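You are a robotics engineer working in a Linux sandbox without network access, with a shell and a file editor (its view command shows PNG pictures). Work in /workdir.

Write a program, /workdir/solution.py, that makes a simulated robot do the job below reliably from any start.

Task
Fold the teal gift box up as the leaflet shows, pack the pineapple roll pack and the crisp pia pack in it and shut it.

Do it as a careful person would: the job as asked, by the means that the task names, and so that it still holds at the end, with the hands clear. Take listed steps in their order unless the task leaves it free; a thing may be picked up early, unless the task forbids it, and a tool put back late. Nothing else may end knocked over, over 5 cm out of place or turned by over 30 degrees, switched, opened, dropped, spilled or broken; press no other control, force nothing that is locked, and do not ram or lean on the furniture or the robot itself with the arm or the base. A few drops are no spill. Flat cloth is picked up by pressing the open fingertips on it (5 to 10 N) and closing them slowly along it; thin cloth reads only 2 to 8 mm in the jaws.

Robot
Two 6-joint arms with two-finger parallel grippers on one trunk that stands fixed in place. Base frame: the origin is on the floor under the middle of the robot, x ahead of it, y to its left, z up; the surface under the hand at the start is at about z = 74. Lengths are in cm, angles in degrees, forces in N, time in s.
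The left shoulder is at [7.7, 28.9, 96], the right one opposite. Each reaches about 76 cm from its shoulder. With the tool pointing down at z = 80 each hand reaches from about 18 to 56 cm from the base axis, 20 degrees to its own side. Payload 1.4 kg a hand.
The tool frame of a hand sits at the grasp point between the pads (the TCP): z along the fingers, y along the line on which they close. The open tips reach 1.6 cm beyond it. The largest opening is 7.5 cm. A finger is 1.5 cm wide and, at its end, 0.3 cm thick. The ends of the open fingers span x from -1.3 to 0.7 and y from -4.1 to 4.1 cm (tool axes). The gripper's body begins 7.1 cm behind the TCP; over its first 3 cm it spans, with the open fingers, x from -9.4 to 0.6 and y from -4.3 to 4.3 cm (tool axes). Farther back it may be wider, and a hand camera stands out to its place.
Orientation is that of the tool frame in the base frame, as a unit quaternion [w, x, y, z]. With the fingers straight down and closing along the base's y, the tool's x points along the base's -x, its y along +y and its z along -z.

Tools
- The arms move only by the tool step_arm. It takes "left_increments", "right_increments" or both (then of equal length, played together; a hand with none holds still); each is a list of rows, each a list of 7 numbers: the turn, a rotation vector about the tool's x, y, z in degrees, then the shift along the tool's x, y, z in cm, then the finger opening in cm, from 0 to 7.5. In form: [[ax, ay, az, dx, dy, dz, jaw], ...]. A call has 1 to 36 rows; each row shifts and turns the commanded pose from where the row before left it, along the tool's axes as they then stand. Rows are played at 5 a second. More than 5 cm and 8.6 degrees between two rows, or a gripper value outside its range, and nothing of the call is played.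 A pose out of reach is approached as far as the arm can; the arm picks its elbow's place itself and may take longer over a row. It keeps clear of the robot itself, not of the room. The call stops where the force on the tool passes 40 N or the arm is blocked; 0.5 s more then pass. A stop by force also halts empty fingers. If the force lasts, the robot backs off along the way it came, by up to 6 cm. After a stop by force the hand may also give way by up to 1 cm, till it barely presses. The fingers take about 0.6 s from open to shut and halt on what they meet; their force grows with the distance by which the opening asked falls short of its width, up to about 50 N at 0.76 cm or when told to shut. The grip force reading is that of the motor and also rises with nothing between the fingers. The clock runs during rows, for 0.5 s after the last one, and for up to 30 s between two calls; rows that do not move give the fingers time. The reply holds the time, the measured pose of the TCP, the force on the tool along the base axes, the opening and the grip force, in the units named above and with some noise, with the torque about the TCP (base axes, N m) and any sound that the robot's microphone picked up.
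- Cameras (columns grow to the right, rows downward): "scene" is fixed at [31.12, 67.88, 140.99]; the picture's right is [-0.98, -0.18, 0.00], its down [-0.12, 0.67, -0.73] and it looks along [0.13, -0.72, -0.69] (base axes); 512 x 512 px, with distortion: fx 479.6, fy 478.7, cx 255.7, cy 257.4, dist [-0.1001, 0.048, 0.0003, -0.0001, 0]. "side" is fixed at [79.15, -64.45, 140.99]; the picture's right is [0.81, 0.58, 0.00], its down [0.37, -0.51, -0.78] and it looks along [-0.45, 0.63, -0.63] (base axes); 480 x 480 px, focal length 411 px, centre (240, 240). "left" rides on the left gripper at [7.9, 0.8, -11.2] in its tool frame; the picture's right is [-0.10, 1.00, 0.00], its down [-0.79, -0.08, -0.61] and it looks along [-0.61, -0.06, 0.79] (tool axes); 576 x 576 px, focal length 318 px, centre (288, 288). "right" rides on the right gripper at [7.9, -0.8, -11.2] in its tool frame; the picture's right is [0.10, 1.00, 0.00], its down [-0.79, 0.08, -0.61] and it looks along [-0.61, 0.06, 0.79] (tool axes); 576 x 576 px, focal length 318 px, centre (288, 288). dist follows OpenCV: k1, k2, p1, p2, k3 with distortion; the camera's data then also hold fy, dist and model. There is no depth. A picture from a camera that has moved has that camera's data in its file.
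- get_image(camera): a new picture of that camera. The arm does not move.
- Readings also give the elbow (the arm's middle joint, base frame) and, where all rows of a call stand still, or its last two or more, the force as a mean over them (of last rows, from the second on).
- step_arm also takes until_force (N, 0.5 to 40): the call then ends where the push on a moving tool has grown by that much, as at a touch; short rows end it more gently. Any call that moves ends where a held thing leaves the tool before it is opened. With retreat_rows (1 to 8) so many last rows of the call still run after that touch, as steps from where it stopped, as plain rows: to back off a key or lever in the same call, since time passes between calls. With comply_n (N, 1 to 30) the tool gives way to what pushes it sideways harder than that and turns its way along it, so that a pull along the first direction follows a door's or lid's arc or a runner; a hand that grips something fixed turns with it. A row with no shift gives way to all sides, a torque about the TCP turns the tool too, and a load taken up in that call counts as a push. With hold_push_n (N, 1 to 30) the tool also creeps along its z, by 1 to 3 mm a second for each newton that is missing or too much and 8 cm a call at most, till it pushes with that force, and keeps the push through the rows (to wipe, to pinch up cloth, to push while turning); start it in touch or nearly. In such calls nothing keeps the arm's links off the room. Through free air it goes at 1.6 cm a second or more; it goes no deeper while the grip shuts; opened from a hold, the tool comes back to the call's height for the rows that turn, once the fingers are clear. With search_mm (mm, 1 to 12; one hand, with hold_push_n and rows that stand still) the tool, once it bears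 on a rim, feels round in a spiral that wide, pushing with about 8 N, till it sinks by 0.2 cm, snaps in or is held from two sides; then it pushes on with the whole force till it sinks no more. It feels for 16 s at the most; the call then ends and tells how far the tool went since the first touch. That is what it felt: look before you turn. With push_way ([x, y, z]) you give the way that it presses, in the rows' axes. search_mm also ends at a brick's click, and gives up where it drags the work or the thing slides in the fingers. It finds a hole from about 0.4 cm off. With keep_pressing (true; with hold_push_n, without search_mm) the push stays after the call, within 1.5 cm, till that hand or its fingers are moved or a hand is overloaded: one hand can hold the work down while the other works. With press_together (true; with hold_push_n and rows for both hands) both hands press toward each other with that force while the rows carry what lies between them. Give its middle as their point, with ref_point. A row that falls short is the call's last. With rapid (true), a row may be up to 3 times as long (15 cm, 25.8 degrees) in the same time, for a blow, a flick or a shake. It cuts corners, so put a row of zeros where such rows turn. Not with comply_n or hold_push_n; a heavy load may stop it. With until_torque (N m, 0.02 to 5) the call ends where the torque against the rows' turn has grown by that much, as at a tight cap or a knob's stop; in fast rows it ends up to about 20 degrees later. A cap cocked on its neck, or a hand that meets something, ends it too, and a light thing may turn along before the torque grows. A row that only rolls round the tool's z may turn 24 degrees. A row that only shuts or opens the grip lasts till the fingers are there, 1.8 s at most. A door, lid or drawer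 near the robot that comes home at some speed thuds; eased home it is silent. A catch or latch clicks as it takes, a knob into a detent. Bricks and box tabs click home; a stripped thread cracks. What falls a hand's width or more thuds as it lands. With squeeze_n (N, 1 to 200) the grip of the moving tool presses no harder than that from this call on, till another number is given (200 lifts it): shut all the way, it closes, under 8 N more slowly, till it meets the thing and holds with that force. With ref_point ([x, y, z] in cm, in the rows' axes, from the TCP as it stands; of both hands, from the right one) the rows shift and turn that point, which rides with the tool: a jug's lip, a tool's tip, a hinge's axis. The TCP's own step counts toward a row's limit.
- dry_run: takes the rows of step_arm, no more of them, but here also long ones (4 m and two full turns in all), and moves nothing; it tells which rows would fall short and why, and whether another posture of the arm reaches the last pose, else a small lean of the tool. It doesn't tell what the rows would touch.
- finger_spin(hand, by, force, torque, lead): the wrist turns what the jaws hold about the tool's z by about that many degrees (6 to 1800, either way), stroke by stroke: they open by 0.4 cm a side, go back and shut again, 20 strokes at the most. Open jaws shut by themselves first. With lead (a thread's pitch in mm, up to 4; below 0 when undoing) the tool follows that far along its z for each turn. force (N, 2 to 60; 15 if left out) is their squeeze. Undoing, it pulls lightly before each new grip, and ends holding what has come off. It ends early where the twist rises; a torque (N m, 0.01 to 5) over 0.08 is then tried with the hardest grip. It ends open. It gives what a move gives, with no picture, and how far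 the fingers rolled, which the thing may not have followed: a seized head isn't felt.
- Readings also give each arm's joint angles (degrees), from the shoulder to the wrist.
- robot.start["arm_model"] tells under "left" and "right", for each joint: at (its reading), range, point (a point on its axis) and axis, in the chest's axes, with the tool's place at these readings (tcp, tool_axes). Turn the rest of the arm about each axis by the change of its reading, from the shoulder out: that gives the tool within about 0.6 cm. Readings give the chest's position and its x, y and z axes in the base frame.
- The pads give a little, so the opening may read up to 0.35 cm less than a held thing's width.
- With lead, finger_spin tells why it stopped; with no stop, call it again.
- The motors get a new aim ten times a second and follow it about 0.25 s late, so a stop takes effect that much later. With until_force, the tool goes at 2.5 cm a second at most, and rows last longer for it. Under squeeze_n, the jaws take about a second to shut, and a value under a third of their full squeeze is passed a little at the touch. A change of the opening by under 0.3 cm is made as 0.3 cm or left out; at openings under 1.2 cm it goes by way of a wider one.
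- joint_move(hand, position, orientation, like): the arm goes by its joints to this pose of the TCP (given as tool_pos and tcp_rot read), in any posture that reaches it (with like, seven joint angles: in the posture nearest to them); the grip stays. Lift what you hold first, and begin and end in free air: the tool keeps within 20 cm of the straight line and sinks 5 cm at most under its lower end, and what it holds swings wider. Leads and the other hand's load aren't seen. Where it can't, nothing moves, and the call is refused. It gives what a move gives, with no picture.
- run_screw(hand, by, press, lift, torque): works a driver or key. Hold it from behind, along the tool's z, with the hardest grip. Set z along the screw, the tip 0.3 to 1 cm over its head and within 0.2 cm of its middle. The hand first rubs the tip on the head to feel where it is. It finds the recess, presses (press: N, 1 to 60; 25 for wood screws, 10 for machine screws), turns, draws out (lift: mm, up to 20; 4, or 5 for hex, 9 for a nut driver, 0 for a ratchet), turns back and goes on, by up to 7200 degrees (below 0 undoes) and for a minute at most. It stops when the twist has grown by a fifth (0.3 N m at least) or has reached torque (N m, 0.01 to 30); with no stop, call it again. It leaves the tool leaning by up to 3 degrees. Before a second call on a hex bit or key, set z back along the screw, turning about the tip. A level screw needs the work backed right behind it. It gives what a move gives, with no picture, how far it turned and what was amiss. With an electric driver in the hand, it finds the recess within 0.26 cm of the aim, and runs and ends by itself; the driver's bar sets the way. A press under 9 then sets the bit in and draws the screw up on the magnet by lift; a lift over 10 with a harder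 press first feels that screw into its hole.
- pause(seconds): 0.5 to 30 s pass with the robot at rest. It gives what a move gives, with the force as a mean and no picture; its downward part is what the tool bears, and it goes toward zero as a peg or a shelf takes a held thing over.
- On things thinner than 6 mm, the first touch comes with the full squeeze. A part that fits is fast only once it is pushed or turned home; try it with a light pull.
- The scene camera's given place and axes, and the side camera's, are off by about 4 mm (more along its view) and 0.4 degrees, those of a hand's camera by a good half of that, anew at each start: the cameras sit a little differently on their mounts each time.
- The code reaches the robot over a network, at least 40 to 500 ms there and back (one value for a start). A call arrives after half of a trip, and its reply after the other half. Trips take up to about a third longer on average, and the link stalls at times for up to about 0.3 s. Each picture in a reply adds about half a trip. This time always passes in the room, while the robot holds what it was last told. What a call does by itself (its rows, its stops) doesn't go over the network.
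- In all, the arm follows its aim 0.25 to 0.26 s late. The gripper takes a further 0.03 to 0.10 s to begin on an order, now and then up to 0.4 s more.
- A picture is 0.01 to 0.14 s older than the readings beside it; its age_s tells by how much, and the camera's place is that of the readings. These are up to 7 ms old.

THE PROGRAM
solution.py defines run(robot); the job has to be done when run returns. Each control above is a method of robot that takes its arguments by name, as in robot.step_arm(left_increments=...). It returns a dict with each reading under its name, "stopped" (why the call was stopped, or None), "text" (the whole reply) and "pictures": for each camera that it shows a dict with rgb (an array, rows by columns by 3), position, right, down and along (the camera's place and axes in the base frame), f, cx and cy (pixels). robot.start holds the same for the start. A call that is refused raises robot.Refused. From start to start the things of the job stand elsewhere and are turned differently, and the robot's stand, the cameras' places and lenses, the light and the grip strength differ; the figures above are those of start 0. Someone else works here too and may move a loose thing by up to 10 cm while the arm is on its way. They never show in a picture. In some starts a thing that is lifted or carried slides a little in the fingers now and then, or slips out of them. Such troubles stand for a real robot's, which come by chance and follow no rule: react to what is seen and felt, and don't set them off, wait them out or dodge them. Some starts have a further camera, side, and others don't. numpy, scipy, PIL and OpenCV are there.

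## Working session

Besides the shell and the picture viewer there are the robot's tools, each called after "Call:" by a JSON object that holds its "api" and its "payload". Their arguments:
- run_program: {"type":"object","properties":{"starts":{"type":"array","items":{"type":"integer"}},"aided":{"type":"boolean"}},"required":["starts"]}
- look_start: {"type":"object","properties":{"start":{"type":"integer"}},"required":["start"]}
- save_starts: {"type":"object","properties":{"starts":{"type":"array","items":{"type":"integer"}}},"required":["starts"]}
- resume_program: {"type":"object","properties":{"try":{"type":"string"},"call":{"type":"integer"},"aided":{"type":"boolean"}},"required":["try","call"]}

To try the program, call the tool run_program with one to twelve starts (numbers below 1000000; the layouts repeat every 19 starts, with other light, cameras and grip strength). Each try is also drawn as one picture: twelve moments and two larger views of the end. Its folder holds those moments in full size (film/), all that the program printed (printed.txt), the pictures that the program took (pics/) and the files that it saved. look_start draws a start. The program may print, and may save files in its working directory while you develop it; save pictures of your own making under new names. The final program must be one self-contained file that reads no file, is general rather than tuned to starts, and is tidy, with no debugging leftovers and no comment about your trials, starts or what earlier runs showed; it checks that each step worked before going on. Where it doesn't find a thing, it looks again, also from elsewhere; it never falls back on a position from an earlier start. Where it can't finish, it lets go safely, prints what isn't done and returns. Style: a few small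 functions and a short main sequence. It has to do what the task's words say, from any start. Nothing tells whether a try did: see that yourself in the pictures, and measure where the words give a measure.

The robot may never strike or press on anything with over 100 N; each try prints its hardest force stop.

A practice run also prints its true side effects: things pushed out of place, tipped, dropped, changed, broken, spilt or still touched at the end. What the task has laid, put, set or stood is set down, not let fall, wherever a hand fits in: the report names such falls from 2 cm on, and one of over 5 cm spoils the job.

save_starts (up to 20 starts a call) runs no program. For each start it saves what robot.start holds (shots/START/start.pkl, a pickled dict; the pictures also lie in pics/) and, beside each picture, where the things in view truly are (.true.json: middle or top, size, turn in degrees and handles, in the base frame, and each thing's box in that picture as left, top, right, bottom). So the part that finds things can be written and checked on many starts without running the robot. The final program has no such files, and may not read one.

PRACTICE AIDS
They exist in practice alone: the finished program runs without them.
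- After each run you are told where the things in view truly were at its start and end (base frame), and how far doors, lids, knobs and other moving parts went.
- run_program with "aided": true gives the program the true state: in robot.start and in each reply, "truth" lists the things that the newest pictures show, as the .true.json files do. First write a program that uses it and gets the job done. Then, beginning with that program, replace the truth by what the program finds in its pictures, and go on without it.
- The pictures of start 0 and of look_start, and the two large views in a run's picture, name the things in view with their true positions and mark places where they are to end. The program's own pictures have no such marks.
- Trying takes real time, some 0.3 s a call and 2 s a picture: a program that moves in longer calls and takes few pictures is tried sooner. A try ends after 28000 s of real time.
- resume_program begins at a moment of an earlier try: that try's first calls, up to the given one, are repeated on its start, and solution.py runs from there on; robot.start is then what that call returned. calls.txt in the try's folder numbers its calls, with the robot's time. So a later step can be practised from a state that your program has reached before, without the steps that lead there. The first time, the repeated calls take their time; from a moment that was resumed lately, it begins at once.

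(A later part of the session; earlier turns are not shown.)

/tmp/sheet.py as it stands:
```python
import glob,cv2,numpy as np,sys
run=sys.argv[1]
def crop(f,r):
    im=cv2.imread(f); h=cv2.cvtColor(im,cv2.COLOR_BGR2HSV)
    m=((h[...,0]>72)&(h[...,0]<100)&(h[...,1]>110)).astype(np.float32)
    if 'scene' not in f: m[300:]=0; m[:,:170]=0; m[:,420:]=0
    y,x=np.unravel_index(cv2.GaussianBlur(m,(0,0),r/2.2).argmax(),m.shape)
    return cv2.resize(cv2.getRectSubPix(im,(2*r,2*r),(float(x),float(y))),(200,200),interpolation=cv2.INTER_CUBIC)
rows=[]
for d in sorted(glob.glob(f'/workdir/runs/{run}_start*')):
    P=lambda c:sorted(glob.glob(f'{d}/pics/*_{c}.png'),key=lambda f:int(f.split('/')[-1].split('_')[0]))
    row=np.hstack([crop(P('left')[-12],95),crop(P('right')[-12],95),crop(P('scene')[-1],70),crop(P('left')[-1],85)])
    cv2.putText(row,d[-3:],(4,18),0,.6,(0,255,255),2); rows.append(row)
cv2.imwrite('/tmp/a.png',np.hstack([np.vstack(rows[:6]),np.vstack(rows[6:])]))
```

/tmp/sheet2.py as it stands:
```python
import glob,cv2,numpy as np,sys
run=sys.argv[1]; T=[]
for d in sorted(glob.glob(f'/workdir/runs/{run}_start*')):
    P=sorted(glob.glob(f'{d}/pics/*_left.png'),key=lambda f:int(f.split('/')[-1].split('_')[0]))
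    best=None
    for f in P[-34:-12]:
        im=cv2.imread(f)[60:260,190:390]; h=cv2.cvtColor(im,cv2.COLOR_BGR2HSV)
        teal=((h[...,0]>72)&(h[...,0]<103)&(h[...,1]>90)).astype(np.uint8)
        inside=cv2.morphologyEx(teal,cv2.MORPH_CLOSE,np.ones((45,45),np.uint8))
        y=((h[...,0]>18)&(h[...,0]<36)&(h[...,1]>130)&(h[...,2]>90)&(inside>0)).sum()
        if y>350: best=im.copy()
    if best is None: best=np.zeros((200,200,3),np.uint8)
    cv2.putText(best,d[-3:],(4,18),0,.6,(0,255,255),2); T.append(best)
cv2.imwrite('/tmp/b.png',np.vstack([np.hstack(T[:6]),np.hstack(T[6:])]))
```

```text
truly, at the start (base frame, cm): teal gift box middle [33.3, 8.8, 74.1], turned -84.0 degrees; pineapple roll pack middle [29.5, 43.4, 74.9], turned 21.0 degrees; teal gift box inside top [33.7, 8.9, 74.3], turned -84.0 degrees; crisp pia pack middle [33.8, -28.7, 74.9], turned -17.0 degrees; teal gift box right front ear middle [25.7, -2.7, 74.1], turned to -0.0 degrees (shut 90.0, open 0.0); teal gift box right wall top middle [35.0, -5.9, 74.1], turned to 0.0 degrees (shut 90.0, open 0.0); teal gift box right outer wall middle [34.6, -2.5, 74.1], turned to -0.0 degrees (shut 90.0, open 0.0); teal gift box right inner wall middle [35.3, -9.2, 74.1], turned to 0.0 degrees (shut 90.0, open 0.0); teal gift box front wall middle [24.5, 7.9, 74.1], turned to 0.0 degrees (shut 90.0, open 0.0); teal gift box left wall top middle [31.7, 23.5, 74.1], turned to 0.0 degrees (shut 90.0, open 0.0); teal gift box left inner wall middle [31.3, 26.8, 74.1], turned to 0.0 degrees (shut 90.0, open 0.0); teal gift box left outer wall middle [32.1, 20.2, 74.1], turned to -0.0 degrees (shut 90.0, open 0.0); teal gift box left back ear middle [40.9, 20.4, 74.1], turned to 0.0 degrees (shut 90.0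, open 0.0); teal gift box right back ear middle [43.3, -0.7, 74.1], turned to 0.0 degrees (shut 90.0, open 0.0); teal gift box left front ear middle [23.4, 18.4, 74.1], turned to -0.0 degrees (shut 90.0, open 0.0); teal gift box left lid wing middle [50.0, 20.2, 74.1], turned to 0.0 degrees (shut 90.0, open 0.0)
truly, at the end (base frame, cm): teal gift box middle [59.8, 4.9, 74.1], turned -95.0 degrees; pineapple roll pack middle [60.1, 4.9, 75.2], turned -4.0 degrees; teal gift box inside top [60.2, 4.8, 74.3], turned -95.0 degrees; crisp pia pack middle [60.0, 4.6, 77.0], turned -3.0 degrees; teal gift box tuck flap middle [54.2, 5.3, 88.2], turned to 25.7 degrees (shut 90.0, open 0.0); teal gift box left lid wing middle [60.2, 11.7, 82.3], turned to 99.4 degrees (shut 90.0, open 0.0); teal gift box left wall top middle [60.5, 12.8, 80.3], turned to 78.8 degrees (shut 90.0, open 0.0); teal gift box front wall middle [53.9, 5.3, 77.2], turned to 89.6 degrees (shut 90.0, open 0.0); teal gift box left outer wall middle [60.5, 13.2, 77.2], turned to 89.7 degrees (shut 90.0, open 0.0); teal gift box left inner wall middle [60.4, 12.5, 77.4], turned to 100.4 degrees (shut 90.0, open 0.0); teal gift box lid middle [61.2, 4.7, 83.9], turned to 49.1 degrees (shut 90.0, open 0.0); teal gift box right lid wing middle [59.1, -2.0, 82.3], turned to 97.7 degrees (shut 90.0, open 0.0); teal gift box right wall top middle [59.2, -3.1, 80.3], turned to 86.2 degrees (shut 90.0, open 0.0); teal gift box right outer wall middle [59.2, -3.5, 77.2], turned to 89.6 degrees (shut 90.0, open 0.0); teal gift box right inner wall middle [59.2, -2.8, 77.3], turned to 93.1 degrees (shut 90.0, open 0.0); teal gift box back wall middle [65.6, 4.4, 77.2], turned to 91.2 degrees (shut 90.0, open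 0.0)
truly, parts that move: teal gift box right front ear turns from 90 (shut) to 0 (open) degrees: -0 at the start, -26.5 to 153 on the way, 89.5 at the end; teal gift box right wall top turns from 90 (shut) to 0 (open) degrees: 0 at the start, 0 to 98.8 on the way, 86.2 at the end; teal gift box right outer wall turns from 90 (shut) to 0 (open) degrees: -0 at the start, -0.1 to 90.4 on the way, 89.6 at the end; teal gift box right inner wall turns from 90 (shut) to 0 (open) degrees: 0 at the start, 0 to 108.8 on the way, 93.1 at the end; teal gift box front wall turns from 90 (shut) to 0 (open) degrees: 0 at the start, 0 to 147.6 on the way, 89.6 at the end; teal gift box left wall top turns from 90 (shut) to 0 (open) degrees: 0 at the start, 0 to 81.3 on the way, 78.8 at the end; teal gift box left inner wall turns from 90 (shut) to 0 (open) degrees: 0 at the start, 0 to 111.2 on the way, 100.4 at the end; teal gift box left outer wall turns from 90 (shut) to 0 (open) degrees: -0 at the start, -0.2 to 90.5 on the way, 89.7 at the end
Trouble while trying to shut the lid: the lid or its tuck flap has not followed the fingers
Trouble while trying to shut the lid: the lid or its tuck flap has not followed the fingers
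Trouble while trying to shut the lid: the lid or its tuck flap has not followed the fingers
Trouble while trying to shut the lid: the lid or its tuck flap has not followed the fingers
Stopped: could not shut the lid. Not done: shut the box

start 202: the program ran to its end; ended at 1173 s after 723 calls; force stops 1, the hardest at 40 N; side effects: none; picture: runs/180_start202/film.png
truly, at the start (base frame, cm): teal gift box middle [32.6, -0.7, 74.1], turned -144.0 degrees; pineapple roll pack middle [53.5, 28.8, 74.9], turned -47.0 degrees; teal gift box inside top [32.8, -1.0, 74.3], turned -144.0 degrees; crisp pia pack middle [29.5, -30.9, 74.9], turned -66.0 degrees; teal gift box right back ear middle [29.1, -14.0, 74.1], turned to 0.0 degrees (shut 90.0, open 0.0); teal gift box right lid wing middle [35.2, -20.7, 74.1], turned to 0.0 degrees (shut 90.0, open 0.0); teal gift box back wall middle [37.8, -8.0, 74.1], turned to -0.0 degrees (shut 90.0, open 0.0); teal gift box right outer wall middle [23.3, -7.3, 74.1], turned to -0.0 degrees (shut 90.0, open 0.0); teal gift box right wall top middle [20.5, -9.3, 74.1], turned to -0.0 degrees (shut 90.0, open 0.0); teal gift box lid middle [42.9, -15.1, 74.1], turned to -0.0 degrees (shut 90.0, open 0.0); teal gift box right inner wall middle [17.8, -11.2, 74.1], turned to -0.0 degrees (shut 90.0, open 0.0); teal gift box right front ear middle [18.8, 0.3, 74.1], turned to -0.0 degrees (shut 90.0, open 0.0); teal gift box tuck flap middle [47.8, -21.9, 74.1], turned to -0.0 degrees (shut 90.0, open 0.0); teal gift box left back ear middle [46.3, -1.7, 74.1], turned to 0.0 degrees (shut 90.0, open 0.0); teal gift box left lid wing middle [50.6, -9.7, 74.1], turned to 0.0 degrees (shut 90.0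, open 0.0); teal gift box front wall middle [27.4, 6.6, 74.1], turned to 0.0 degrees (shut 90.0, open 0.0)
truly, at the end (base frame, cm): teal gift box right wall top middle [42.3, -9.5, 80.3], turned to 89.1 degrees (shut 90.0, open 0.0); teal gift box left wall top middle [41.9, 6.6, 80.3], turned to 81.1 degrees (shut 90.0, open 0.0); teal gift box right outer wall middle [42.3, -9.8, 77.2], turned to 89.5 degrees (shut 90.0, open 0.0); teal gift box right inner wall middle [42.3, -9.1, 77.3], turned to 90.2 degrees (shut 90.0, open 0.0); teal gift box right lid wing middle [42.3, -8.4, 77.8], turned to 95.6 degrees (shut 90.0, open 0.0); teal gift box left outer wall middle [41.9, 6.9, 77.2], turned to 89.6 degrees (shut 90.0, open 0.0); teal gift box left lid wing middle [41.9, 5.8, 77.8], turned to 89.0 degrees (shut 90.0, open 0.0); teal gift box left inner wall middle [41.9, 6.2, 77.4], turned to 98.1 degrees (shut 90.0, open 0.0); teal gift box lid middle [42.1, -1.5, 80.0], turned to 91.1 degrees (shut 90.0, open 0.0); teal gift box front wall middle [36.2, -1.6, 77.2], turned to 89.2 degrees (shut 90.0, open 0.0); teal gift box back wall middle [47.9, -1.3, 77.2], turned to 91.2 degrees (shut 90.0, open 0.0)
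truly, parts that move: teal gift box right back ear turns from 90 (shut) to 0 (open) degrees: 0 at the start, -24.6 to 160.8 on the way, 89.5 at the end; teal gift box right lid wing turns from 90 (shut) to 0 (open) degrees: 0 at the start, -4.2 to 172 on the way, 95.6 at the end; teal gift box back wall turns from 90 (shut) to 0 (open) degrees: -0 at the start, -0 to 147.4 on the way, 91.2 at the end; teal gift box right outer wall turns from 90 (shut) to 0 (open) degrees: -0 at the start, -0.1 to 90.4 on the way, 89.5 at the end; teal gift box right wall top turns from 90 (shut) to 0 (open) degrees: -0 at the start, -0 to 99.1 on the way, 89.1 at the end; teal gift box lid turns from 90 (shut) to 0 (open) degrees: -0 at the start, -3.5 to 91.1 on the way, 91.1 at the end; teal gift box right inner wall turns from 90 (shut) to 0 (open) degrees: -0 at the start, -0.1 to 106.9 on the way, 90.2 at the end; teal gift box right front ear turns from 90 (shut) to 0 (open) degrees: -0 at the start, -25.3 to 155.5 on the way, 89.5 at the end
Trouble while trying to lift the front flap: stopped in row 2 (right hand): the force on the tool passed its limit at 40 N (the readings are from after the stop); the commanded pose is now the measured one
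The box is folded, packed and shut.

start 203: the program ran to its end; ended at 1131 s after 682 calls; force stops 0; side effects: none; picture: runs/180_start203/film.png
truly, at the start (base frame, cm): teal gift box middle [39.0, 6.1, 74.1], turned -84.0 degrees; pineapple roll pack middle [51.3, 38.8, 74.9], turned 54.0 degrees; teal gift box inside top [39.4, 6.1, 74.3], turned -84.0 degrees; crisp pia pack middle [45.7, -29.1, 74.9], turned -45.0 degrees; teal gift box right front ear middle [31.3, -5.4, 74.1], turned to -0.0 degrees (shut 90.0, open 0.0); teal gift box right outer wall middle [40.2, -5.2, 74.1], turned to -0.0 degrees (shut 90.0, open 0.0); teal gift box right wall top middle [40.5, -8.6, 74.1], turned to 0.0 degrees (shut 90.0, open 0.0); teal gift box right inner wall middle [40.9, -11.9, 74.1], turned to 0.0 degrees (shut 90.0, open 0.0); teal gift box front wall middle [30.1, 5.2, 74.1], turned to 0.0 degrees (shut 90.0, open 0.0); teal gift box right back ear middle [48.9, -3.6, 74.1], turned to 0.0 degrees (shut 90.0, open 0.0); teal gift box back wall middle [47.9, 7.0, 74.1], turned to -0.0 degrees (shut 90.0, open 0.0); teal gift box left front ear middle [29.1, 15.8, 74.1], turned to -0.0 degrees (shut 90.0, open 0.0); teal gift box left outer wall middle [37.8, 17.4, 74.1], turned to -0.0 degrees (shut 90.0, open 0.0); teal gift box right lid wing middle [57.7, -1.5, 74.1], turned to 0.0 degrees (shut 90.0, open 0.0); teal gift box left wall top middle [37.5, 20.8, 74.1], turned to 0.0 degrees (shut 90.0, open 0.0); teal gift box left back ear middle [46.7, 17.6, 74.1], turned to 0.0 degrees (shut 90.0, open 0.0)
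truly, at the end (base frame, cm): teal gift box right wall top middle [43.0, -8.9, 80.3], turned to 83.6 degrees (shut 90.0, open 0.0); teal gift box left wall top middle [42.6, 7.2, 80.3], turned to 81.3 degrees (shut 90.0, open 0.0); teal gift box right outer wall middle [43.0, -9.2, 77.2], turned to 89.6 degrees (shut 90.0, open 0.0); teal gift box right inner wall middle [43.0, -8.5, 77.3], turned to 95.7 degrees (shut 90.0, open 0.0); teal gift box right lid wing middle [43.0, -7.8, 77.8], turned to 96.2 degrees (shut 90.0, open 0.0); teal gift box left outer wall middle [42.6, 7.5, 77.2], turned to 89.6 degrees (shut 90.0, open 0.0); teal gift box left inner wall middle [42.6, 6.8, 77.4], turned to 97.9 degrees (shut 90.0, open 0.0); teal gift box lid middle [42.8, -0.9, 80.0], turned to 91.0 degrees (shut 90.0, open 0.0); teal gift box front wall middle [36.9, -1.0, 77.2], turned to 89.2 degrees (shut 90.0, open 0.0); teal gift box back wall middle [48.6, -0.7, 77.2], turned to 91.2 degrees (shut 90.0, open 0.0)
truly, parts that move: teal gift box right front ear turns from 90 (shut) to 0 (open) degrees: -0 at the start, -25.7 to 152.8 on the way, 89.5 at the end; teal gift box right outer wall turns from 90 (shut) to 0 (open) degrees: -0 at the start, -0.1 to 90.4 on the way, 89.6 at the end; teal gift box right wall top turns from 90 (shut) to 0 (open) degrees: 0 at the start, 0 to 99.4 on the way, 83.6 at the end; teal gift box right inner wall turns from 90 (shut) to 0 (open) degrees: 0 at the start, 0 to 108 on the way, 95.7 at the end; teal gift box front wall turns from 90 (shut) to 0 (open) degrees: 0 at the start, 0 to 145.9 on the way, 89.2 at the end; teal gift box right back ear turns from 90 (shut) to 0 (open) degrees: 0 at the start, -22.8 to 156.1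 on the way, 89.8 at the end; teal gift box back wall turns from 90 (shut) to 0 (open) degrees: -0 at the start, -0 to 146.5 on the way, 91.2 at the end; teal gift box left front ear turns from 90 (shut) to 0 (open) degrees: -0 at the start, -21.9 to 151.6 on the way, 89.5 at the end
The box is folded, packed and shut.

start 204: the program ran to its end; ended at 1275 s after 721 calls; force stops 0; side effects: none; picture: runs/180_start204/film.png
truly, at the start (base frame, cm): teal gift box middle [43.9, 5.7, 74.1], turned -108.0 degrees; pineapple roll pack middle [61.5, 30.3, 74.9], turned -22.0 degrees; teal gift box inside top [44.3, 5.5, 74.3], turned -108.0 degrees; crisp pia pack middle [43.2, -22.9, 74.9], turned 22.0 degrees; teal gift box right front ear middle [32.2, -1.7, 74.1], turned to -0.0 degrees (shut 90.0, open 0.0); teal gift box right inner wall middle [38.2, -11.5, 74.1], turned to 0.0 degrees (shut 90.0, open 0.0); teal gift box right wall top middle [39.3, -8.4, 74.1], turned to 0.0 degrees (shut 90.0, open 0.0); teal gift box right outer wall middle [40.3, -5.2, 74.1], turned to -0.0 degrees (shut 90.0, open 0.0); teal gift box front wall middle [35.4, 8.4, 74.1], turned to 0.0 degrees (shut 90.0, open 0.0); teal gift box right back ear middle [49.0, -7.2, 74.1], turned to 0.0 degrees (shut 90.0, open 0.0); teal gift box back wall middle [52.4, 2.9, 74.1], turned to -0.0 degrees (shut 90.0, open 0.0); teal gift box left front ear middle [38.8, 18.5, 74.1], turned to -0.0 degrees (shut 90.0, open 0.0); teal gift box left outer wall middle [47.4, 16.5, 74.1], turned to -0.0 degrees (shut 90.0, open 0.0); teal gift box right lid wing middle [57.9, -8.9, 74.1], turned to 0.0 degrees (shut 90.0, open 0.0); teal gift box left wall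 top middle [48.5, 19.7, 74.1], turned to 0.0 degrees (shut 90.0, open 0.0); teal gift box left inner wall middle [49.5, 22.9, 74.1], turned to 0.0 degrees (shut 90.0, open 0.0)
truly, at the end (base frame, cm): teal gift box right wall top middle [42.7, -8.7, 80.3], turned to 90.2 degrees (shut 90.0, open 0.0); teal gift box left wall top middle [41.9, 7.3, 80.3], turned to 87.7 degrees (shut 90.0, open 0.0); teal gift box right outer wall middle [42.7, -9.0, 77.2], turned to 89.5 degrees (shut 90.0, open 0.0); teal gift box right lid wing middle [42.6, -7.7, 77.8], turned to 93.8 degrees (shut 90.0, open 0.0); teal gift box right inner wall middle [42.6, -8.3, 77.2], turned to 89.1 degrees (shut 90.0, open 0.0); teal gift box left outer wall middle [41.9, 7.7, 77.2], turned to 89.5 degrees (shut 90.0, open 0.0); teal gift box left lid wing middle [42.0, 6.5, 77.8], turned to 90.8 degrees (shut 90.0, open 0.0); teal gift box left inner wall middle [41.9, 6.9, 77.3], turned to 91.6 degrees (shut 90.0, open 0.0); teal gift box lid middle [42.3, -0.7, 80.0], turned to 91.0 degrees (shut 90.0, open 0.0); teal gift box front wall middle [36.4, -1.0, 77.2], turned to 89.2 degrees (shut 90.0, open 0.0); teal gift box back wall middle [48.1, -0.4, 77.2], turned to 91.2 degrees (shut 90.0, open 0.0)
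truly, parts that move: teal gift box right front ear turns from 90 (shut) to 0 (open) degrees: -0 at the start, -26.2 to 154.9 on the way, 89.5 at the end; teal gift box right inner wall turns from 90 (shut) to 0 (open) degrees: 0 at the start, 0 to 105.6 on the way, 89.1 at the end; teal gift box right wall top turns from 90 (shut) to 0 (open) degrees: 0 at the start, -0.2 to 98.9 on the way, 90.2 at the end; teal gift box right outer wall turns from 90 (shut) to 0 (open) degrees: -0 at the start, -0.1 to 90.4 on the way, 89.5 at the end; teal gift box front wall turns from 90 (shut) to 0 (open) degrees: 0 at the start, 0 to 146.7 on the way, 89.2 at the end; teal gift box right back ear turns from 90 (shut) to 0 (open) degrees: 0 at the start, -24.8 to 160.3 on the way, 89.5 at the end; teal gift box back wall turns from 90 (shut) to 0 (open) degrees: -0 at the start, -0 to 147.2 on the way, 91.2 at the end; teal gift box left front ear turns from 90 (shut) to 0 (open) degrees: -0 at the start, -24.3 to 151.6 on the way, 89.5 at the end
Trouble while trying to put the crisp pia pack in: the crisp pia pack has slipped out of the fingers
The box is folded, packed and shut.

start 205: the program ran to its end; ended at 1059 s after 706 calls; force stops 0; side effects: none; picture: runs/180_start205/film.png
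truly, at the start (base frame, cm): teal gift box middle [29.5, -0.8, 74.1], turned -122.0 degrees; pineapple roll pack middle [26.6, 34.2, 74.9], turned 0.0 degrees; teal gift box inside top [29.8, -1.0, 74.3], turned -122.0 degrees; crisp pia pack middle [37.0, -29.8, 74.9], turned -163.0 degrees; teal gift box left front ear middle [27.6, 12.9, 74.1], turned to -0.0 degrees (shut 90.0, open 0.0); teal gift box left outer wall middle [35.5, 8.9, 74.1], turned to -0.0 degrees (shut 90.0, open 0.0); teal gift box left wall top middle [37.3, 11.7, 74.1], turned to 0.0 degrees (shut 90.0, open 0.0); teal gift box right back ear middle [31.4, -14.5, 74.1], turned to 0.0 degrees (shut 90.0, open 0.0); teal gift box left inner wall middle [39.0, 14.6, 74.1], turned to 0.0 degrees (shut 90.0, open 0.0); teal gift box right outer wall middle [23.5, -10.5, 74.1], turned to -0.0 degrees (shut 90.0, open 0.0); teal gift box back wall middle [37.1, -5.5, 74.1], turned to -0.0 degrees (shut 90.0, open 0.0); teal gift box right wall top middle [21.7, -13.4, 74.1], turned to 0.0 degrees (shut 90.0, open 0.0); teal gift box front wall middle [21.9, 3.9, 74.1], turned to 0.0 degrees (shut 90.0, open 0.0); teal gift box right lid wing middle [39.7, -18.3, 74.1], turned to 0.0 degrees (shut 90.0, open 0.0); teal gift box right inner wall middle [19.9, -16.2, 74.1], turned to 0.0 degrees (shut 90.0, open 0.0); teal gift box left back ear middle [42.6, 3.5, 74.1], turned to 0.0 degrees (shut 90.0, open 0.0)
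truly, at the end (base frame, cm): teal gift box left wall top middle [43.1, 8.4, 80.3], turned to 83.6 degrees (shut 90.0, open 0.0); teal gift box right wall top middle [44.6, -7.6, 80.3], turned to 89.7 degrees (shut 90.0, open 0.0); teal gift box left outer wall middle [43.0, 8.7, 77.2], turned to 89.6 degrees (shut 90.0, open 0.0); teal gift box left inner wall middle [43.1, 8.0, 77.3], turned to 95.7 degrees (shut 90.0, open 0.0); teal gift box left lid wing middle [43.2, 7.4, 77.8], turned to 92.6 degrees (shut 90.0, open 0.0); teal gift box right outer wall middle [44.6, -7.9, 77.2], turned to 89.5 degrees (shut 90.0, open 0.0); teal gift box right inner wall middle [44.6, -7.2, 77.3], turned to 89.7 degrees (shut 90.0, open 0.0); teal gift box right lid wing middle [44.5, -6.5, 77.8], turned to 96.2 degrees (shut 90.0, open 0.0); teal gift box lid middle [43.9, 0.4, 80.0], turned to 91.1 degrees (shut 90.0, open 0.0); teal gift box front wall middle [37.9, -0.2, 77.2], turned to 89.2 degrees (shut 90.0, open 0.0); teal gift box back wall middle [49.7, 0.9, 77.2], turned to 91.2 degrees (shut 90.0, open 0.0)
truly, parts that move: teal gift box left front ear turns from 90 (shut) to 0 (open) degrees: -0 at the start, -26.7 to 157.6 on the way, 89.5 at the end; teal gift box left outer wall turns from 90 (shut) to 0 (open) degrees: -0 at the start, -2 to 90.4 on the way, 89.6 at the end; teal gift box left wall top turns from 90 (shut) to 0 (open) degrees: 0 at the start, 0 to 98.8 on the way, 83.6 at the end; teal gift box right back ear turns from 90 (shut) to 0 (open) degrees: 0 at the start, -21.3 to 158.3 on the way, 89.5 at the end; teal gift box left inner wall turns from 90 (shut) to 0 (open) degrees: 0 at the start, 0 to 97.1 on the way, 95.7 at the end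; teal gift box right outer wall turns from 90 (shut) to 0 (open) degrees: -0 at the start, -0.1 to 90.4 on the way, 89.5 at the end; teal gift box back wall turns from 90 (shut) to 0 (open) degrees: -0 at the start, -0 to 145.8 on the way, 91.2 at the end; teal gift box right wall top turns from 90 (shut) to 0 (open) degrees: 0 at the start, 0 to 98.2 on the way, 89.7 at the end
The box is folded, packed and shut.

start 206: the program ran to its end; ended at 1015 s after 703 calls; force stops 0; side effects: none; picture: runs/180_start206/film.png
truly, at the start (base frame, cm): teal gift box middle [29.3, 4.9, 74.1], turned -98.0 degrees; pineapple roll pack middle [49.7, 23.1, 74.9], turned 147.0 degrees; teal gift box inside top [29.7, 4.9, 74.3], turned -98.0 degrees; crisp pia pack middle [43.3, -23.2, 74.9], turned 15.0 degrees; teal gift box right wall top middle [27.1, -9.7, 74.1], turned to 0.0 degrees (shut 90.0, open 0.0); teal gift box right outer wall middle [27.6, -6.3, 74.1], turned to -0.0 degrees (shut 90.0, open 0.0); teal gift box right inner wall middle [26.7, -13.0, 74.1], turned to 0.0 degrees (shut 90.0, open 0.0); teal gift box left outer wall middle [31.0, 16.2, 74.1], turned to -0.0 degrees (shut 90.0, open 0.0); teal gift box left wall top middle [31.5, 19.6, 74.1], turned to 0.0 degrees (shut 90.0, open 0.0); teal gift box right front ear middle [19.0, -4.2, 74.1], turned to -0.0 degrees (shut 90.0, open 0.0); teal gift box left front ear middle [22.2, 16.7, 74.1], turned to -0.0 degrees (shut 90.0, open 0.0); teal gift box left inner wall middle [32.0, 22.9, 74.1], turned to 0.0 degrees (shut 90.0, open 0.0); teal gift box right back ear middle [36.5, -6.9, 74.1], turned to 0.0 degrees (shut 90.0, open 0.0); teal gift box left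 back ear middle [39.6, 14.1, 74.1], turned to 0.0 degrees (shut 90.0, open 0.0); teal gift box front wall middle [20.5, 6.3, 74.1], turned to 0.0 degrees (shut 90.0, open 0.0); teal gift box back wall middle [38.2, 3.6, 74.1], turned to -0.0 degrees (shut 90.0, open 0.0)
truly, at the end (base frame, cm): teal gift box right wall top middle [43.2, -8.7, 80.3], turned to 88.7 degrees (shut 90.0, open 0.0); teal gift box left wall top middle [42.8, 7.3, 80.3], turned to 87.5 degrees (shut 90.0, open 0.0); teal gift box right outer wall middle [43.2, -9.1, 77.2], turned to 89.5 degrees (shut 90.0, open 0.0); teal gift box right lid wing middle [43.2, -7.8, 77.8], turned to 92.3 degrees (shut 90.0, open 0.0); teal gift box right inner wall middle [43.2, -8.4, 77.3], turned to 90.6 degrees (shut 90.0, open 0.0); teal gift box left outer wall middle [42.8, 7.6, 77.2], turned to 89.6 degrees (shut 90.0, open 0.0); teal gift box left inner wall middle [42.8, 6.9, 77.3], turned to 91.8 degrees (shut 90.0, open 0.0); teal gift box left lid wing middle [42.9, 6.3, 77.8], turned to 93.6 degrees (shut 90.0, open 0.0); teal gift box lid middle [43.0, -0.7, 80.0], turned to 91.0 degrees (shut 90.0, open 0.0); teal gift box front wall middle [37.1, -0.9, 77.2], turned to 89.1 degrees (shut 90.0, open 0.0); teal gift box back wall middle [48.9, -0.6, 77.2], turned to 91.2 degrees (shut 90.0, open 0.0); gift box leaflet middle [69.8, 16.5, 87.3], turned -85.0 degrees
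truly, parts that move: teal gift box right wall top turns from 90 (shut) to 0 (open) degrees: 0 at the start, 0 to 98.7 on the way, 88.7 at the end; teal gift box right outer wall turns from 90 (shut) to 0 (open) degrees: -0 at the start, -0.1 to 90.4 on the way, 89.5 at the end; teal gift box right inner wall turns from 90 (shut) to 0 (open) degrees: 0 at the start, 0 to 107 on the way, 90.6 at the end; teal gift box left outer wall turns from 90 (shut) to 0 (open) degrees: -0 at the start, -0.1 to 90.4 on the way, 89.6 at the end; teal gift box left wall top turns from 90 (shut) to 0 (open) degrees: 0 at the start, 0 to 98.6 on the way, 87.5 at the end; teal gift box right front ear turns from 90 (shut) to 0 (open) degrees: -0 at the start, -26.6 to 155.2 on the way, 89.5 at the end; teal gift box left front ear turns from 90 (shut) to 0 (open) degrees: -0 at the start, -26.8 to 155.6 on the way, 89.5 at the end; teal gift box left inner wall turns from 90 (shut) to 0 (open) degrees: 0 at the start, 0 to 109.5 on the way, 91.8 at the end
The box is folded, packed and shut.
```

```bash
cd /workdir && dev/py /tmp/sheet.py 180 && dev/py /tmp/sheet2.py 180; ls runs/180_start201 runs/180_start201/film; ls runs/180_start201/pics | wc -l; grep -n "def " dev/job.py | sed -n 30,200p
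```

```text
runs/180_start201:
calls.txt
film
film.png
pics
printed.txt
solution.py

runs/180_start201/film:
00_0s.png
01_276s.png
02_597s.png
03_770s.png
04_944s.png
05_1076s.png
06_1171s.png
07_1263s.png
08_1345s.png
09_1363s.png
10_1414s.png
11_1470s.png
852
298:def carry(box, hand, x, within=(1.3, 5)):
300:    def at(pose, wall, *where):
303:    def slide(box, hand):
322:def lift_flaps(box, left, right):
324:    def lift(box, *hands):
335:def twist_wall(box, hand, wall, grip, bend, least, leave):
339:    def at(angle, out=0., sink=0., bent=None):
343:    def near(out):
373:def raise_walls(box, left, right):
381:def lean_lid(box, hand, wall):
387:def hold_lid(box, hand, wall):
397:def let_slip(box, hand):
405:def sweep_ear(box, hand, wall):
421:def nudge_front(box, hand):
423:    def at(x, z):
433:def fold_ears(box, left, right):
434:    def open_ears():
437:    def sweep(box, hand, helper):
452:def of_side(hand, folds):
456:def side_pose(box, hand, y, z, lean, jaw=0, *_):
462:def press_tabs(box, hand, squeeze, lean):
472:def roll_side(box, hand, helper):
474:    def at(*stop):
477:    def follow(way, step):
507:def fold_sides(box, left, right):
516:def put_pack(box, colour, level):
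518:    def at(x, y, z):
521:    def seen_grasp():
548:def fill(box, left, right):
549:    def packed():
559:def on_tuck(box, grip, lid, tuck):
561:    def at(lid, tuck):
567:def hold_tuck(box, hand, x, y, slant, jaw):
569:    def at(aside, slant):
581:def sweep_wing(box, hand, helper):
583:    def at(x, y, heading, lean):
603:def fold_wings(box, left, right):
608:def bend_tuck(box, hand, lid):
617:def lid_point(panel, x, lid, tuck=0, off=.1, y=2.):
621:def tucked(box):
625:def front_way(box, hand):
630:def hold_front(box, hand):
641:def back_up(box, hand):
643:    def way(heading):
653:def steady(box, hand):
663:def astride(box, lid, tuck, jaw=4.4, off=.1, y=2.):
669:def hand_over(hand, helper):
678:def catch_tuck(box, hand, helper):
698:def guide_tuck(box, hand, helper):
720:def shut_lid(box, hand, helper):
722:    def at(lid, lean=-10, jaw=6., off=.1):
743:def close_box(box, left, right):
752:def run(robot):
```

View /tmp/a.png

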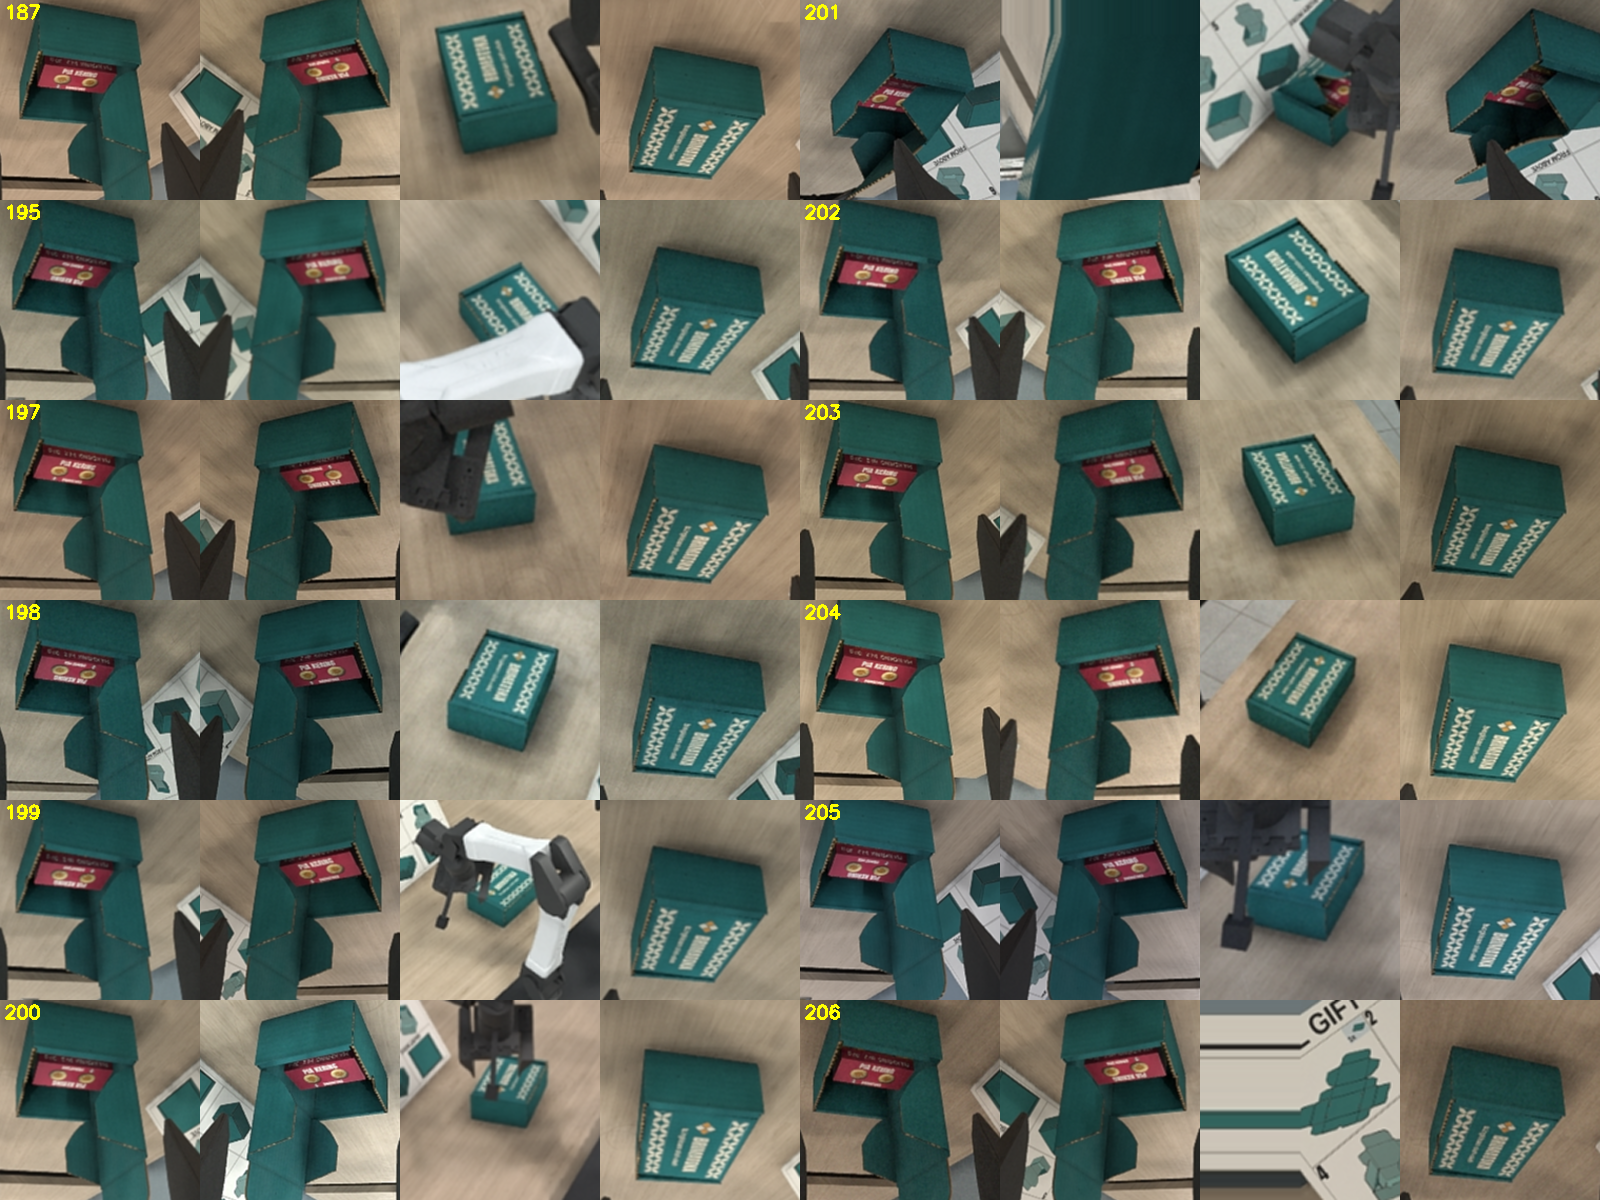

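View /tmp/b.png

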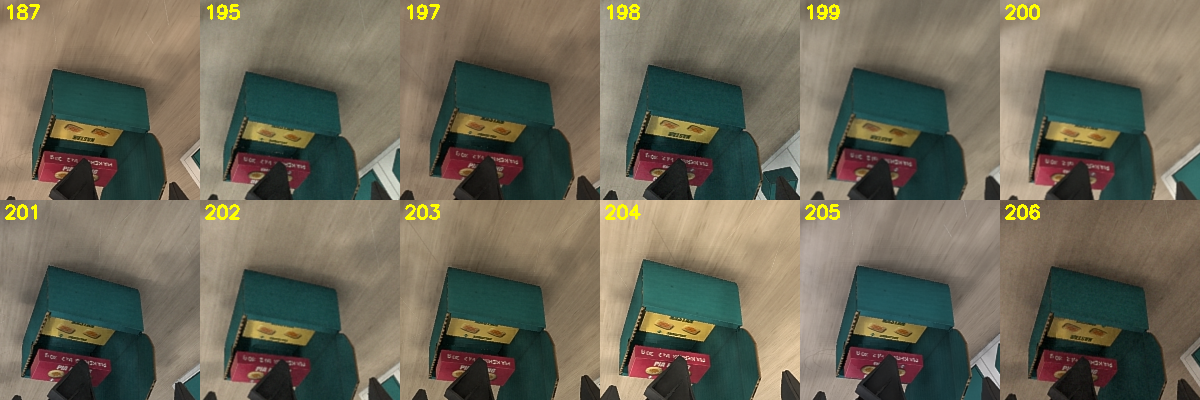

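View /workdir/runs/180_start201/film.png

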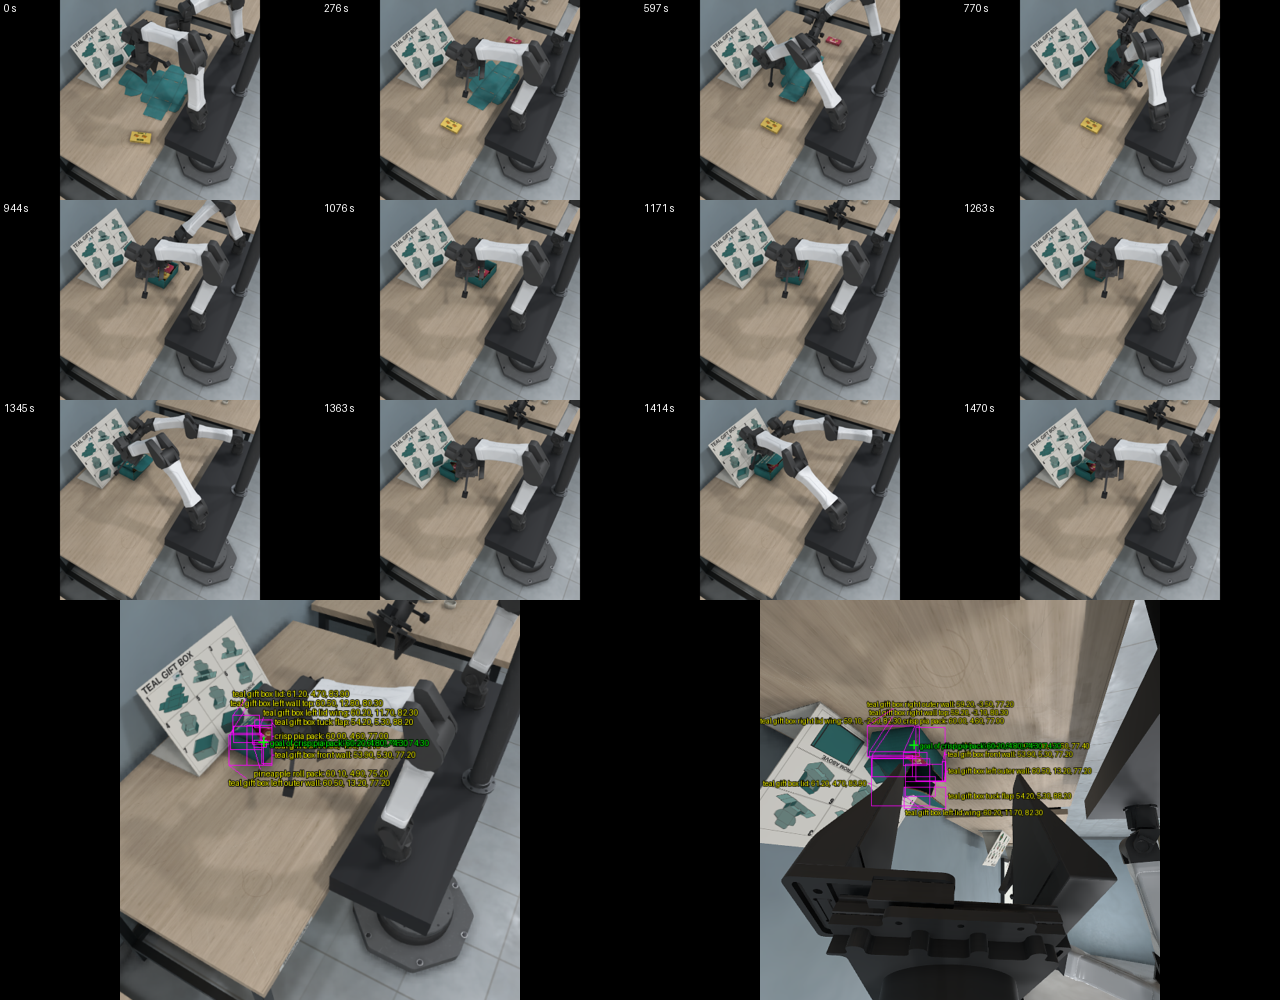

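```bash
cd /workdir && sed -n 298,321p dev/job.py; sed -n 556,775p dev/job.py; sed -n 1,5p runs/180_start201/calls.txt; ls runs/180_start201/pics | tail -150 | grep png | tr '\n' ' '
```

```text
def carry(box, hand, x, within=(1.3, 5)):
    """Slide the box by its lid until it stands square at this distance before the robot. A new try allows for the last one's miss."""
    def at(pose, wall, *where):
        return hand_at(apply(lid_grip(hand, pose, wall, *where), TIP), lid_grip(hand, pose, max(wall, 60), slant=58 if x > 40 else 66)[:3, :3])

    def slide(box, hand):
        wall = box['back'] + .45 * box['lid']
        lift = .09 * max(60 - wall, 0)
        hand.move(at(box.pose, wall, 13.5, 1), jaw=6.5, squeeze=200)
        hand.move(at(box.pose, wall, 5.5, 1), at(box.pose, wall, 5.5, lift), step=1.5)
        hand.settle(.3, 1)
        clamp(hand, 'lid', 40)
        hand.move(at(aim, 88 if x > 40 else wall, 5.5, lift), step=1)
        hand.settle(.2, 2)
        hand.grip(6.5)
        hand.move(at(aim, wall + 3), at(aim, wall + 3, 13.5), step=1.5)
        withdraw(hand)
        box.look({'x': x, 'y': 0, 'yaw': 0, 'back': wall, 'left wing': 12, 'lid': 2})
        aim[:2, 3] += np.clip(.7 * (goal - box.pose)[:2, 3], -.9, .9)

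    goal, aim = place(x, 0, 0), place(x, 0, 0)
    insist(box, 'move the box into reach', lambda: np.less(gap(box.pose, goal), within).all(), slide, hand)


        insist(box, f'put the {PACKS[colour]} in', packed, lambda box, *hands: put_pack(box, colour, level), left, right)


def on_tuck(box, grip, lid, tuck):
    """The pose of a grip on the tuck flap. The hand follows the flap's turn only as far as the wrist allows."""
    def at(lid, tuck):
        return box.pose @ panel_pose('tuck', {'back': 89.6, 'lid': lid, 'tuck': tuck}) @ grip

    return hand_at(apply(at(lid, tuck), TIP), at(0, min(lid + tuck, 105))[:3, :3])


def hold_tuck(box, hand, x, y, slant, jaw):
    """Pinch the top of the lid and press the box to the table with it."""
    def at(aside, slant):
        return on_tuck(box, pinch(hand, x, y + aside, slant), box['lid'], box['tuck'])

    hand.move(moved(at(13, 50), x=-4), at(6, min(slant, 70)), jaw=jaw, squeeze=200, rest=3)
    hand.settle(.4, 1)
    hand.move(at(0, slant), step=1.5)
    hand.settle(.3, 1)
    clamp(hand, 'tuck flap', 50)
    hand.move(moved(hand.goal, z=-.1), push=-4 * EZ, rest=3)
    box.look()


def sweep_wing(box, hand, helper):
    """Push a wing in and hold it far over, so that it stays in."""
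    def at(x, y, heading, lean):
        return box.pose @ sided(hand, (x, y, 11.8), heading, 57, lean)

    hold_tuck(box, helper, 25.4, 4.3, 50, jaw=5)
    way = [at(*stop) for stop in WING_WAY]
    forces = [crease(10.7, angle) / 4 * turn(EZ, hand.sign * angle) @ -EX for angle in (0, 10, 35, 60, 90, 120, 138, 155)]
    hand.move(at(3, 17, -90, 0), at(8.6, 15.5, -90, 0), way[0], jaw=0, squeeze=200)
    hand.settle(.3, 1)
    hand.move(*way[:5], push=forces[:5], step=1)
    hand.settle(.3, 1)
    hand.move(*way[5:], push=forces[5:], step=1)
    hand.settle(.2, 2)
    box.robot.pause(seconds=15)
    hand.move(*way[6:3:-1], at(-.5, 8, -70, 5), at(-1, 15, -80, 0), step=1)
    withdraw(hand)
    let_slip(box, helper)
    box.look({hand.side + ' wing': 92})
    box.measure(hand.side + ' wing')


def fold_wings(box, left, right):
    for hand, helper in (right, left), (left, right):
        insist(box, f'fold the {hand.side} wing in', lambda: box[hand.side + ' wing'] > 83, sweep_wing, hand, helper)


def bend_tuck(box, hand, lid):
    """Hold the lid at an angle by its tuck flap, and turn the flap until it points below level."""
    way, grip = np.linspace((box['lid'], box['tuck']), (lid, 105 - lid), 11), (26.2, 4.8, 77)
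    hold_tuck(box, hand, *grip, jaw=3.4)
    hand.move(*[moved(on_tuck(box, pinch(hand, *grip), *stop), z=-.1) for stop in way[1:]], push=-2.5 * EZ, step=2, rest=3)
    hand.settle(.3, 1)
    box.robot.pause(seconds=5)


def lid_point(panel, x, lid, tuck=0, off=.1, y=2.):
    return apply(panel_pose(panel, {'back': 89.6, 'lid': lid, 'tuck': tuck}), (x, y, -off))


def tucked(box):
    return box['lid'] > 63 and box['tuck'] > 74


def front_way(box, hand):
    """Poses from beside the box to astride its front wall."""
    return [box.pose @ sided(hand, point, -90, 53, 28) for point in ((-6, 15, 11), (-7.1, 6.8, 7.8), (-5.5, 2, 4.5))]


def hold_front(box, hand):
    """Take the front wall loosely between the fingertips."""
    *approach, hold = front_way(box, hand)
    hand.move(*approach, jaw=3.6, squeeze=200)
    hand.settle(.3, 1)
    hand.move(hold, step=1)
    hand.settle(.3, 1)
    hand.grip(1.7)
    box.look()


def back_up(box, hand):
    """Set the fingertips against the back of the box."""
    def way(heading):
        return [box.pose @ sided(hand, point, heading, 48, -16) for point in ((6, 17, 9), (8.2, 11, 7), (8.2, 1.2, 3.3), (6.3, 1.2, 3.3))]

    *approach, touch = way(easiest(hand, (-87, -81, -75), way))
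    hand.move(*approach, jaw=0, squeeze=200)
    hand.move(touch, step=.5)
    hand.settle(.5, 1)
    box.look()


def steady(box, hand):
    """Keep the box from sliding: a steep lid may take it either way, a lower one pushes it away."""
    if box['lid'] < 29 and hand.jaw == OPEN:
        hold_front(box, hand)
    elif box['lid'] >= 29 and hand.jaw:
        if hand.jaw < OPEN:
            hand.move(*front_way(box, hand)[1::-1], jaw=2.4, step=1.5, rest=0)
        back_up(box, hand)


def astride(box, lid, tuck, jaw=4.4, off=.1, y=2.):
    """The pose with one fingertip on the tuck flap and the other behind the lid."""
    point = lid_point('tuck', np.interp(tuck, (90, 112), (27.2, 26.9)), lid, tuck, off, y)
    return box.pose @ hand_at(point, attitude(-90, 52, np.interp(lid, (12, 69), (-8, 29))), -jaw / 2)


def hand_over(hand, helper):
    """Both hands touch the flap. The fingertip keeps it where it is, while the helper opens and draws out."""
    hand.rebase()
    helper.rebase()
    play({hand: hand.plan(hand.goal, push=(.8, 0, -2.5), rest=4), helper: helper.plan(moved(helper.goal, z=.3), jaw=1.7, rest=4)})
    helper.move(helper.goal @ frame(origin=-5 * EZ), step=.7)
    withdraw(helper)


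def catch_tuck(box, hand, helper):
    """Set a fingertip on the tuck flap. If that still points upward, the helper bends it for the finger. Gives both angles."""
    box.measure('tuck', most=96)
    lid, tuck = box['lid'], box['tuck']
    upward = lid + tuck < 88
    if upward:
        lid, tuck = 1 + lid / 3, 103 - lid / 3
        bend_tuck(box, helper, lid)
    hand.move(moved(astride(box, lid, tuck, 5.8, 2), -3, 13, 2), astride(box, lid, tuck, 5.8, 1.2), jaw=5.8, squeeze=200, step=2)
    hand.settle(.25, 2)
    if upward:
        hand.move(astride(box, lid, tuck, 5.8, -.1), step=.4, push=(.8, 0, -3), rest=3)
        hand_over(hand, helper)
    else:
        hand.move(astride(box, lid, tuck, 5.8), astride(box, lid + 8, tuck + 5, 5.8), step=.4, push=-EZ, rest=3)
        lid, tuck = lid + 8, tuck + 5
    box.look({'lid': lid, 'tuck': tuck}, loose=1.5)
    return box['lid'], lid + tuck - box['lid']


def guide_tuck(box, hand, helper):
    """Lower the lid between two fingertips: one on the lid, and one that holds the tuck flap in behind the front wall."""
    lid, tuck = catch_tuck(box, hand, helper)
    stages = [(lid + 10, 117)] + [stage for stage in ((35, 117), (54, 117), (69, 114)) if stage[0] > lid + 10]
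    for number, stage in enumerate(stages):
        steady(box, helper)
        y = apply(np.linalg.inv(box.pose) @ hand.goal, TIP)[1]
        if abs(y) > 6.5:
            raise Trouble('the fingertip has slid off the tuck flap')
        way, jaws = np.linspace((lid, tuck), stage, 4)[1:], [hand.jaw, min(hand.jaw, 5), 4.4]
        lid, tuck = stage
        hand.move(*[astride(box, *stop, jaw, y=np.clip(y, 1.5, 5)) for stop, jaw in zip(way, jaws)], jaw=jaws,
                  push=[-3 * turn(EY, -.7 * angle) @ EZ for angle in way[:, 0]], step=.4, rest=3)
        hand.settle(.35, 2)
        if number == 0:
            box.robot.pause(seconds=15)
        box.look({'lid': lid, 'tuck': tuck})
        sprung = box.best_cover(tuck=range(40, 76, 5))[0] > box.best_cover(tuck=range(95, 131, 5))[0] + 1
        if sprung or box['tuck'] < 80 or abs(box['lid'] - lid) > 22:
            raise Trouble('the lid or its tuck flap has not followed the fingers')


def shut_lid(box, hand, helper):
    """Lead the tuck flap in and press the lid home."""
    def at(lid, lean=-10, jaw=6., off=.1):
        return box.pose @ hand_at(lid_point('lid', 19.3, lid, off=off), attitude(-90, 52, lean), jaw / 2)

    box.look()
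    box.look(box.best_cover(lid=range(0, 97, 6), tuck=range(0, 109, 12))[1])
    if tucked(box):
        hand.move(*[at(min(box['lid'], 90), -20, off=off) for off in (6, 1)], jaw=6, squeeze=200)
    else:
        guide_tuck(box, hand, helper)
        hand.move(at(73, 20, 4.4), at(78, 7, 5.2), jaw=[4.4, 5.2], push=-3 * EZ, step=.3, swing=3, rest=3)
        box.look({'lid': 77, 'tuck': 95})
    if tucked(box):
        hand.move(at(np.clip(box['lid'], 84, 90), -5), at(91), jaw=6, push=[-5 * EZ, -8 * EZ], step=.4, swing=3)
        hand.settle(.2, 1)
        box.robot.pause(seconds=20)
    hand.move(moved(hand.goal, z=2), moved(hand.goal, z=7), step=1)
    helper.move(moved(helper.goal, x=2), moved(helper.goal, 2, 14 * helper.sign, 5))
    withdraw(hand, helper)
    box.look({'lid': 88, 'tuck': 90} if tucked(box) else {'lid': 50, 'tuck': 62})


def close_box(box, left, right):
    insist(box, 'shut the lid', lambda: box['lid'] > 86, shut_lid, left, right)


STEPS = [(survey, 'find the blank'), (park_packs, 'lay the packs aside'), (set_up, 'slide the blank into place'),
         (lift_flaps, 'lift the flaps'), (raise_walls, 'stand the front and back walls up'), (fold_ears, 'fold the ears in'),
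         (fold_sides, 'roll the sides over'), (fill, 'put the packs in'), (fold_wings, 'fold the wings in'), (close_box, 'shut the box')]


def run(robot):
    left = Hand(robot, 'left')
    hands = left, left.other
    box = Box(robot, hands)
    for number, (step, _) in enumerate(STEPS):
        try:
            step(box, *hands)
        except (Trouble, robot.Refused) as trouble:
            for hand in hands:
                back_off(hand)
            print(f'Stopped: {trouble}. Not done:', ', '.join(task for _, task in STEPS[number:]))
            return
    print('The box is folded, packed and shut.')
1 3.5 s step_arm
2 3.6 s get_image
3 3.9 s get_image
4 4.1 s get_image
5 4.4 s get_image
825_right.png 826_left.png 827_side.png 838_scene.png 839_right.png 840_left.png 841_side.png 845_scene.png 846_right.png 847_left.png 848_side.png 852_scene.png 853_right.png 854_left.png 855_side.png 862_scene.png 863_right.png 864_left.png 865_side.png 866_scene.png 867_right.png 868_left.png 869_side.png 870_scene.png 871_right.png 872_left.png 873_side.png 878_scene.png 879_right.png 880_left.png 881_side.png 892_scene.png 893_right.png 894_left.png 895_side.png 899_scene.png 900_right.png 901_left.png 902_side.png 908_scene.png 909_right.png 910_left.png 911_side.png 918_scene.png 919_right.png 920_left.png 921_side.png 922_scene.png 923_right.png 924_left.png 925_side.png 926_scene.png 927_right.png 928_left.png 929_side.png 934_scene.png 935_right.png 936_left.png 937_side.png 948_scene.png 949_right.png 950_left.png 951_side.png 955_scene.png 956_right.png 957_left.png 958_side.png 964_scene.png 965_right.png 966_left.png 967_side.png 974_scene.png 975_right.png 976_left.png 977_side.png 
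```

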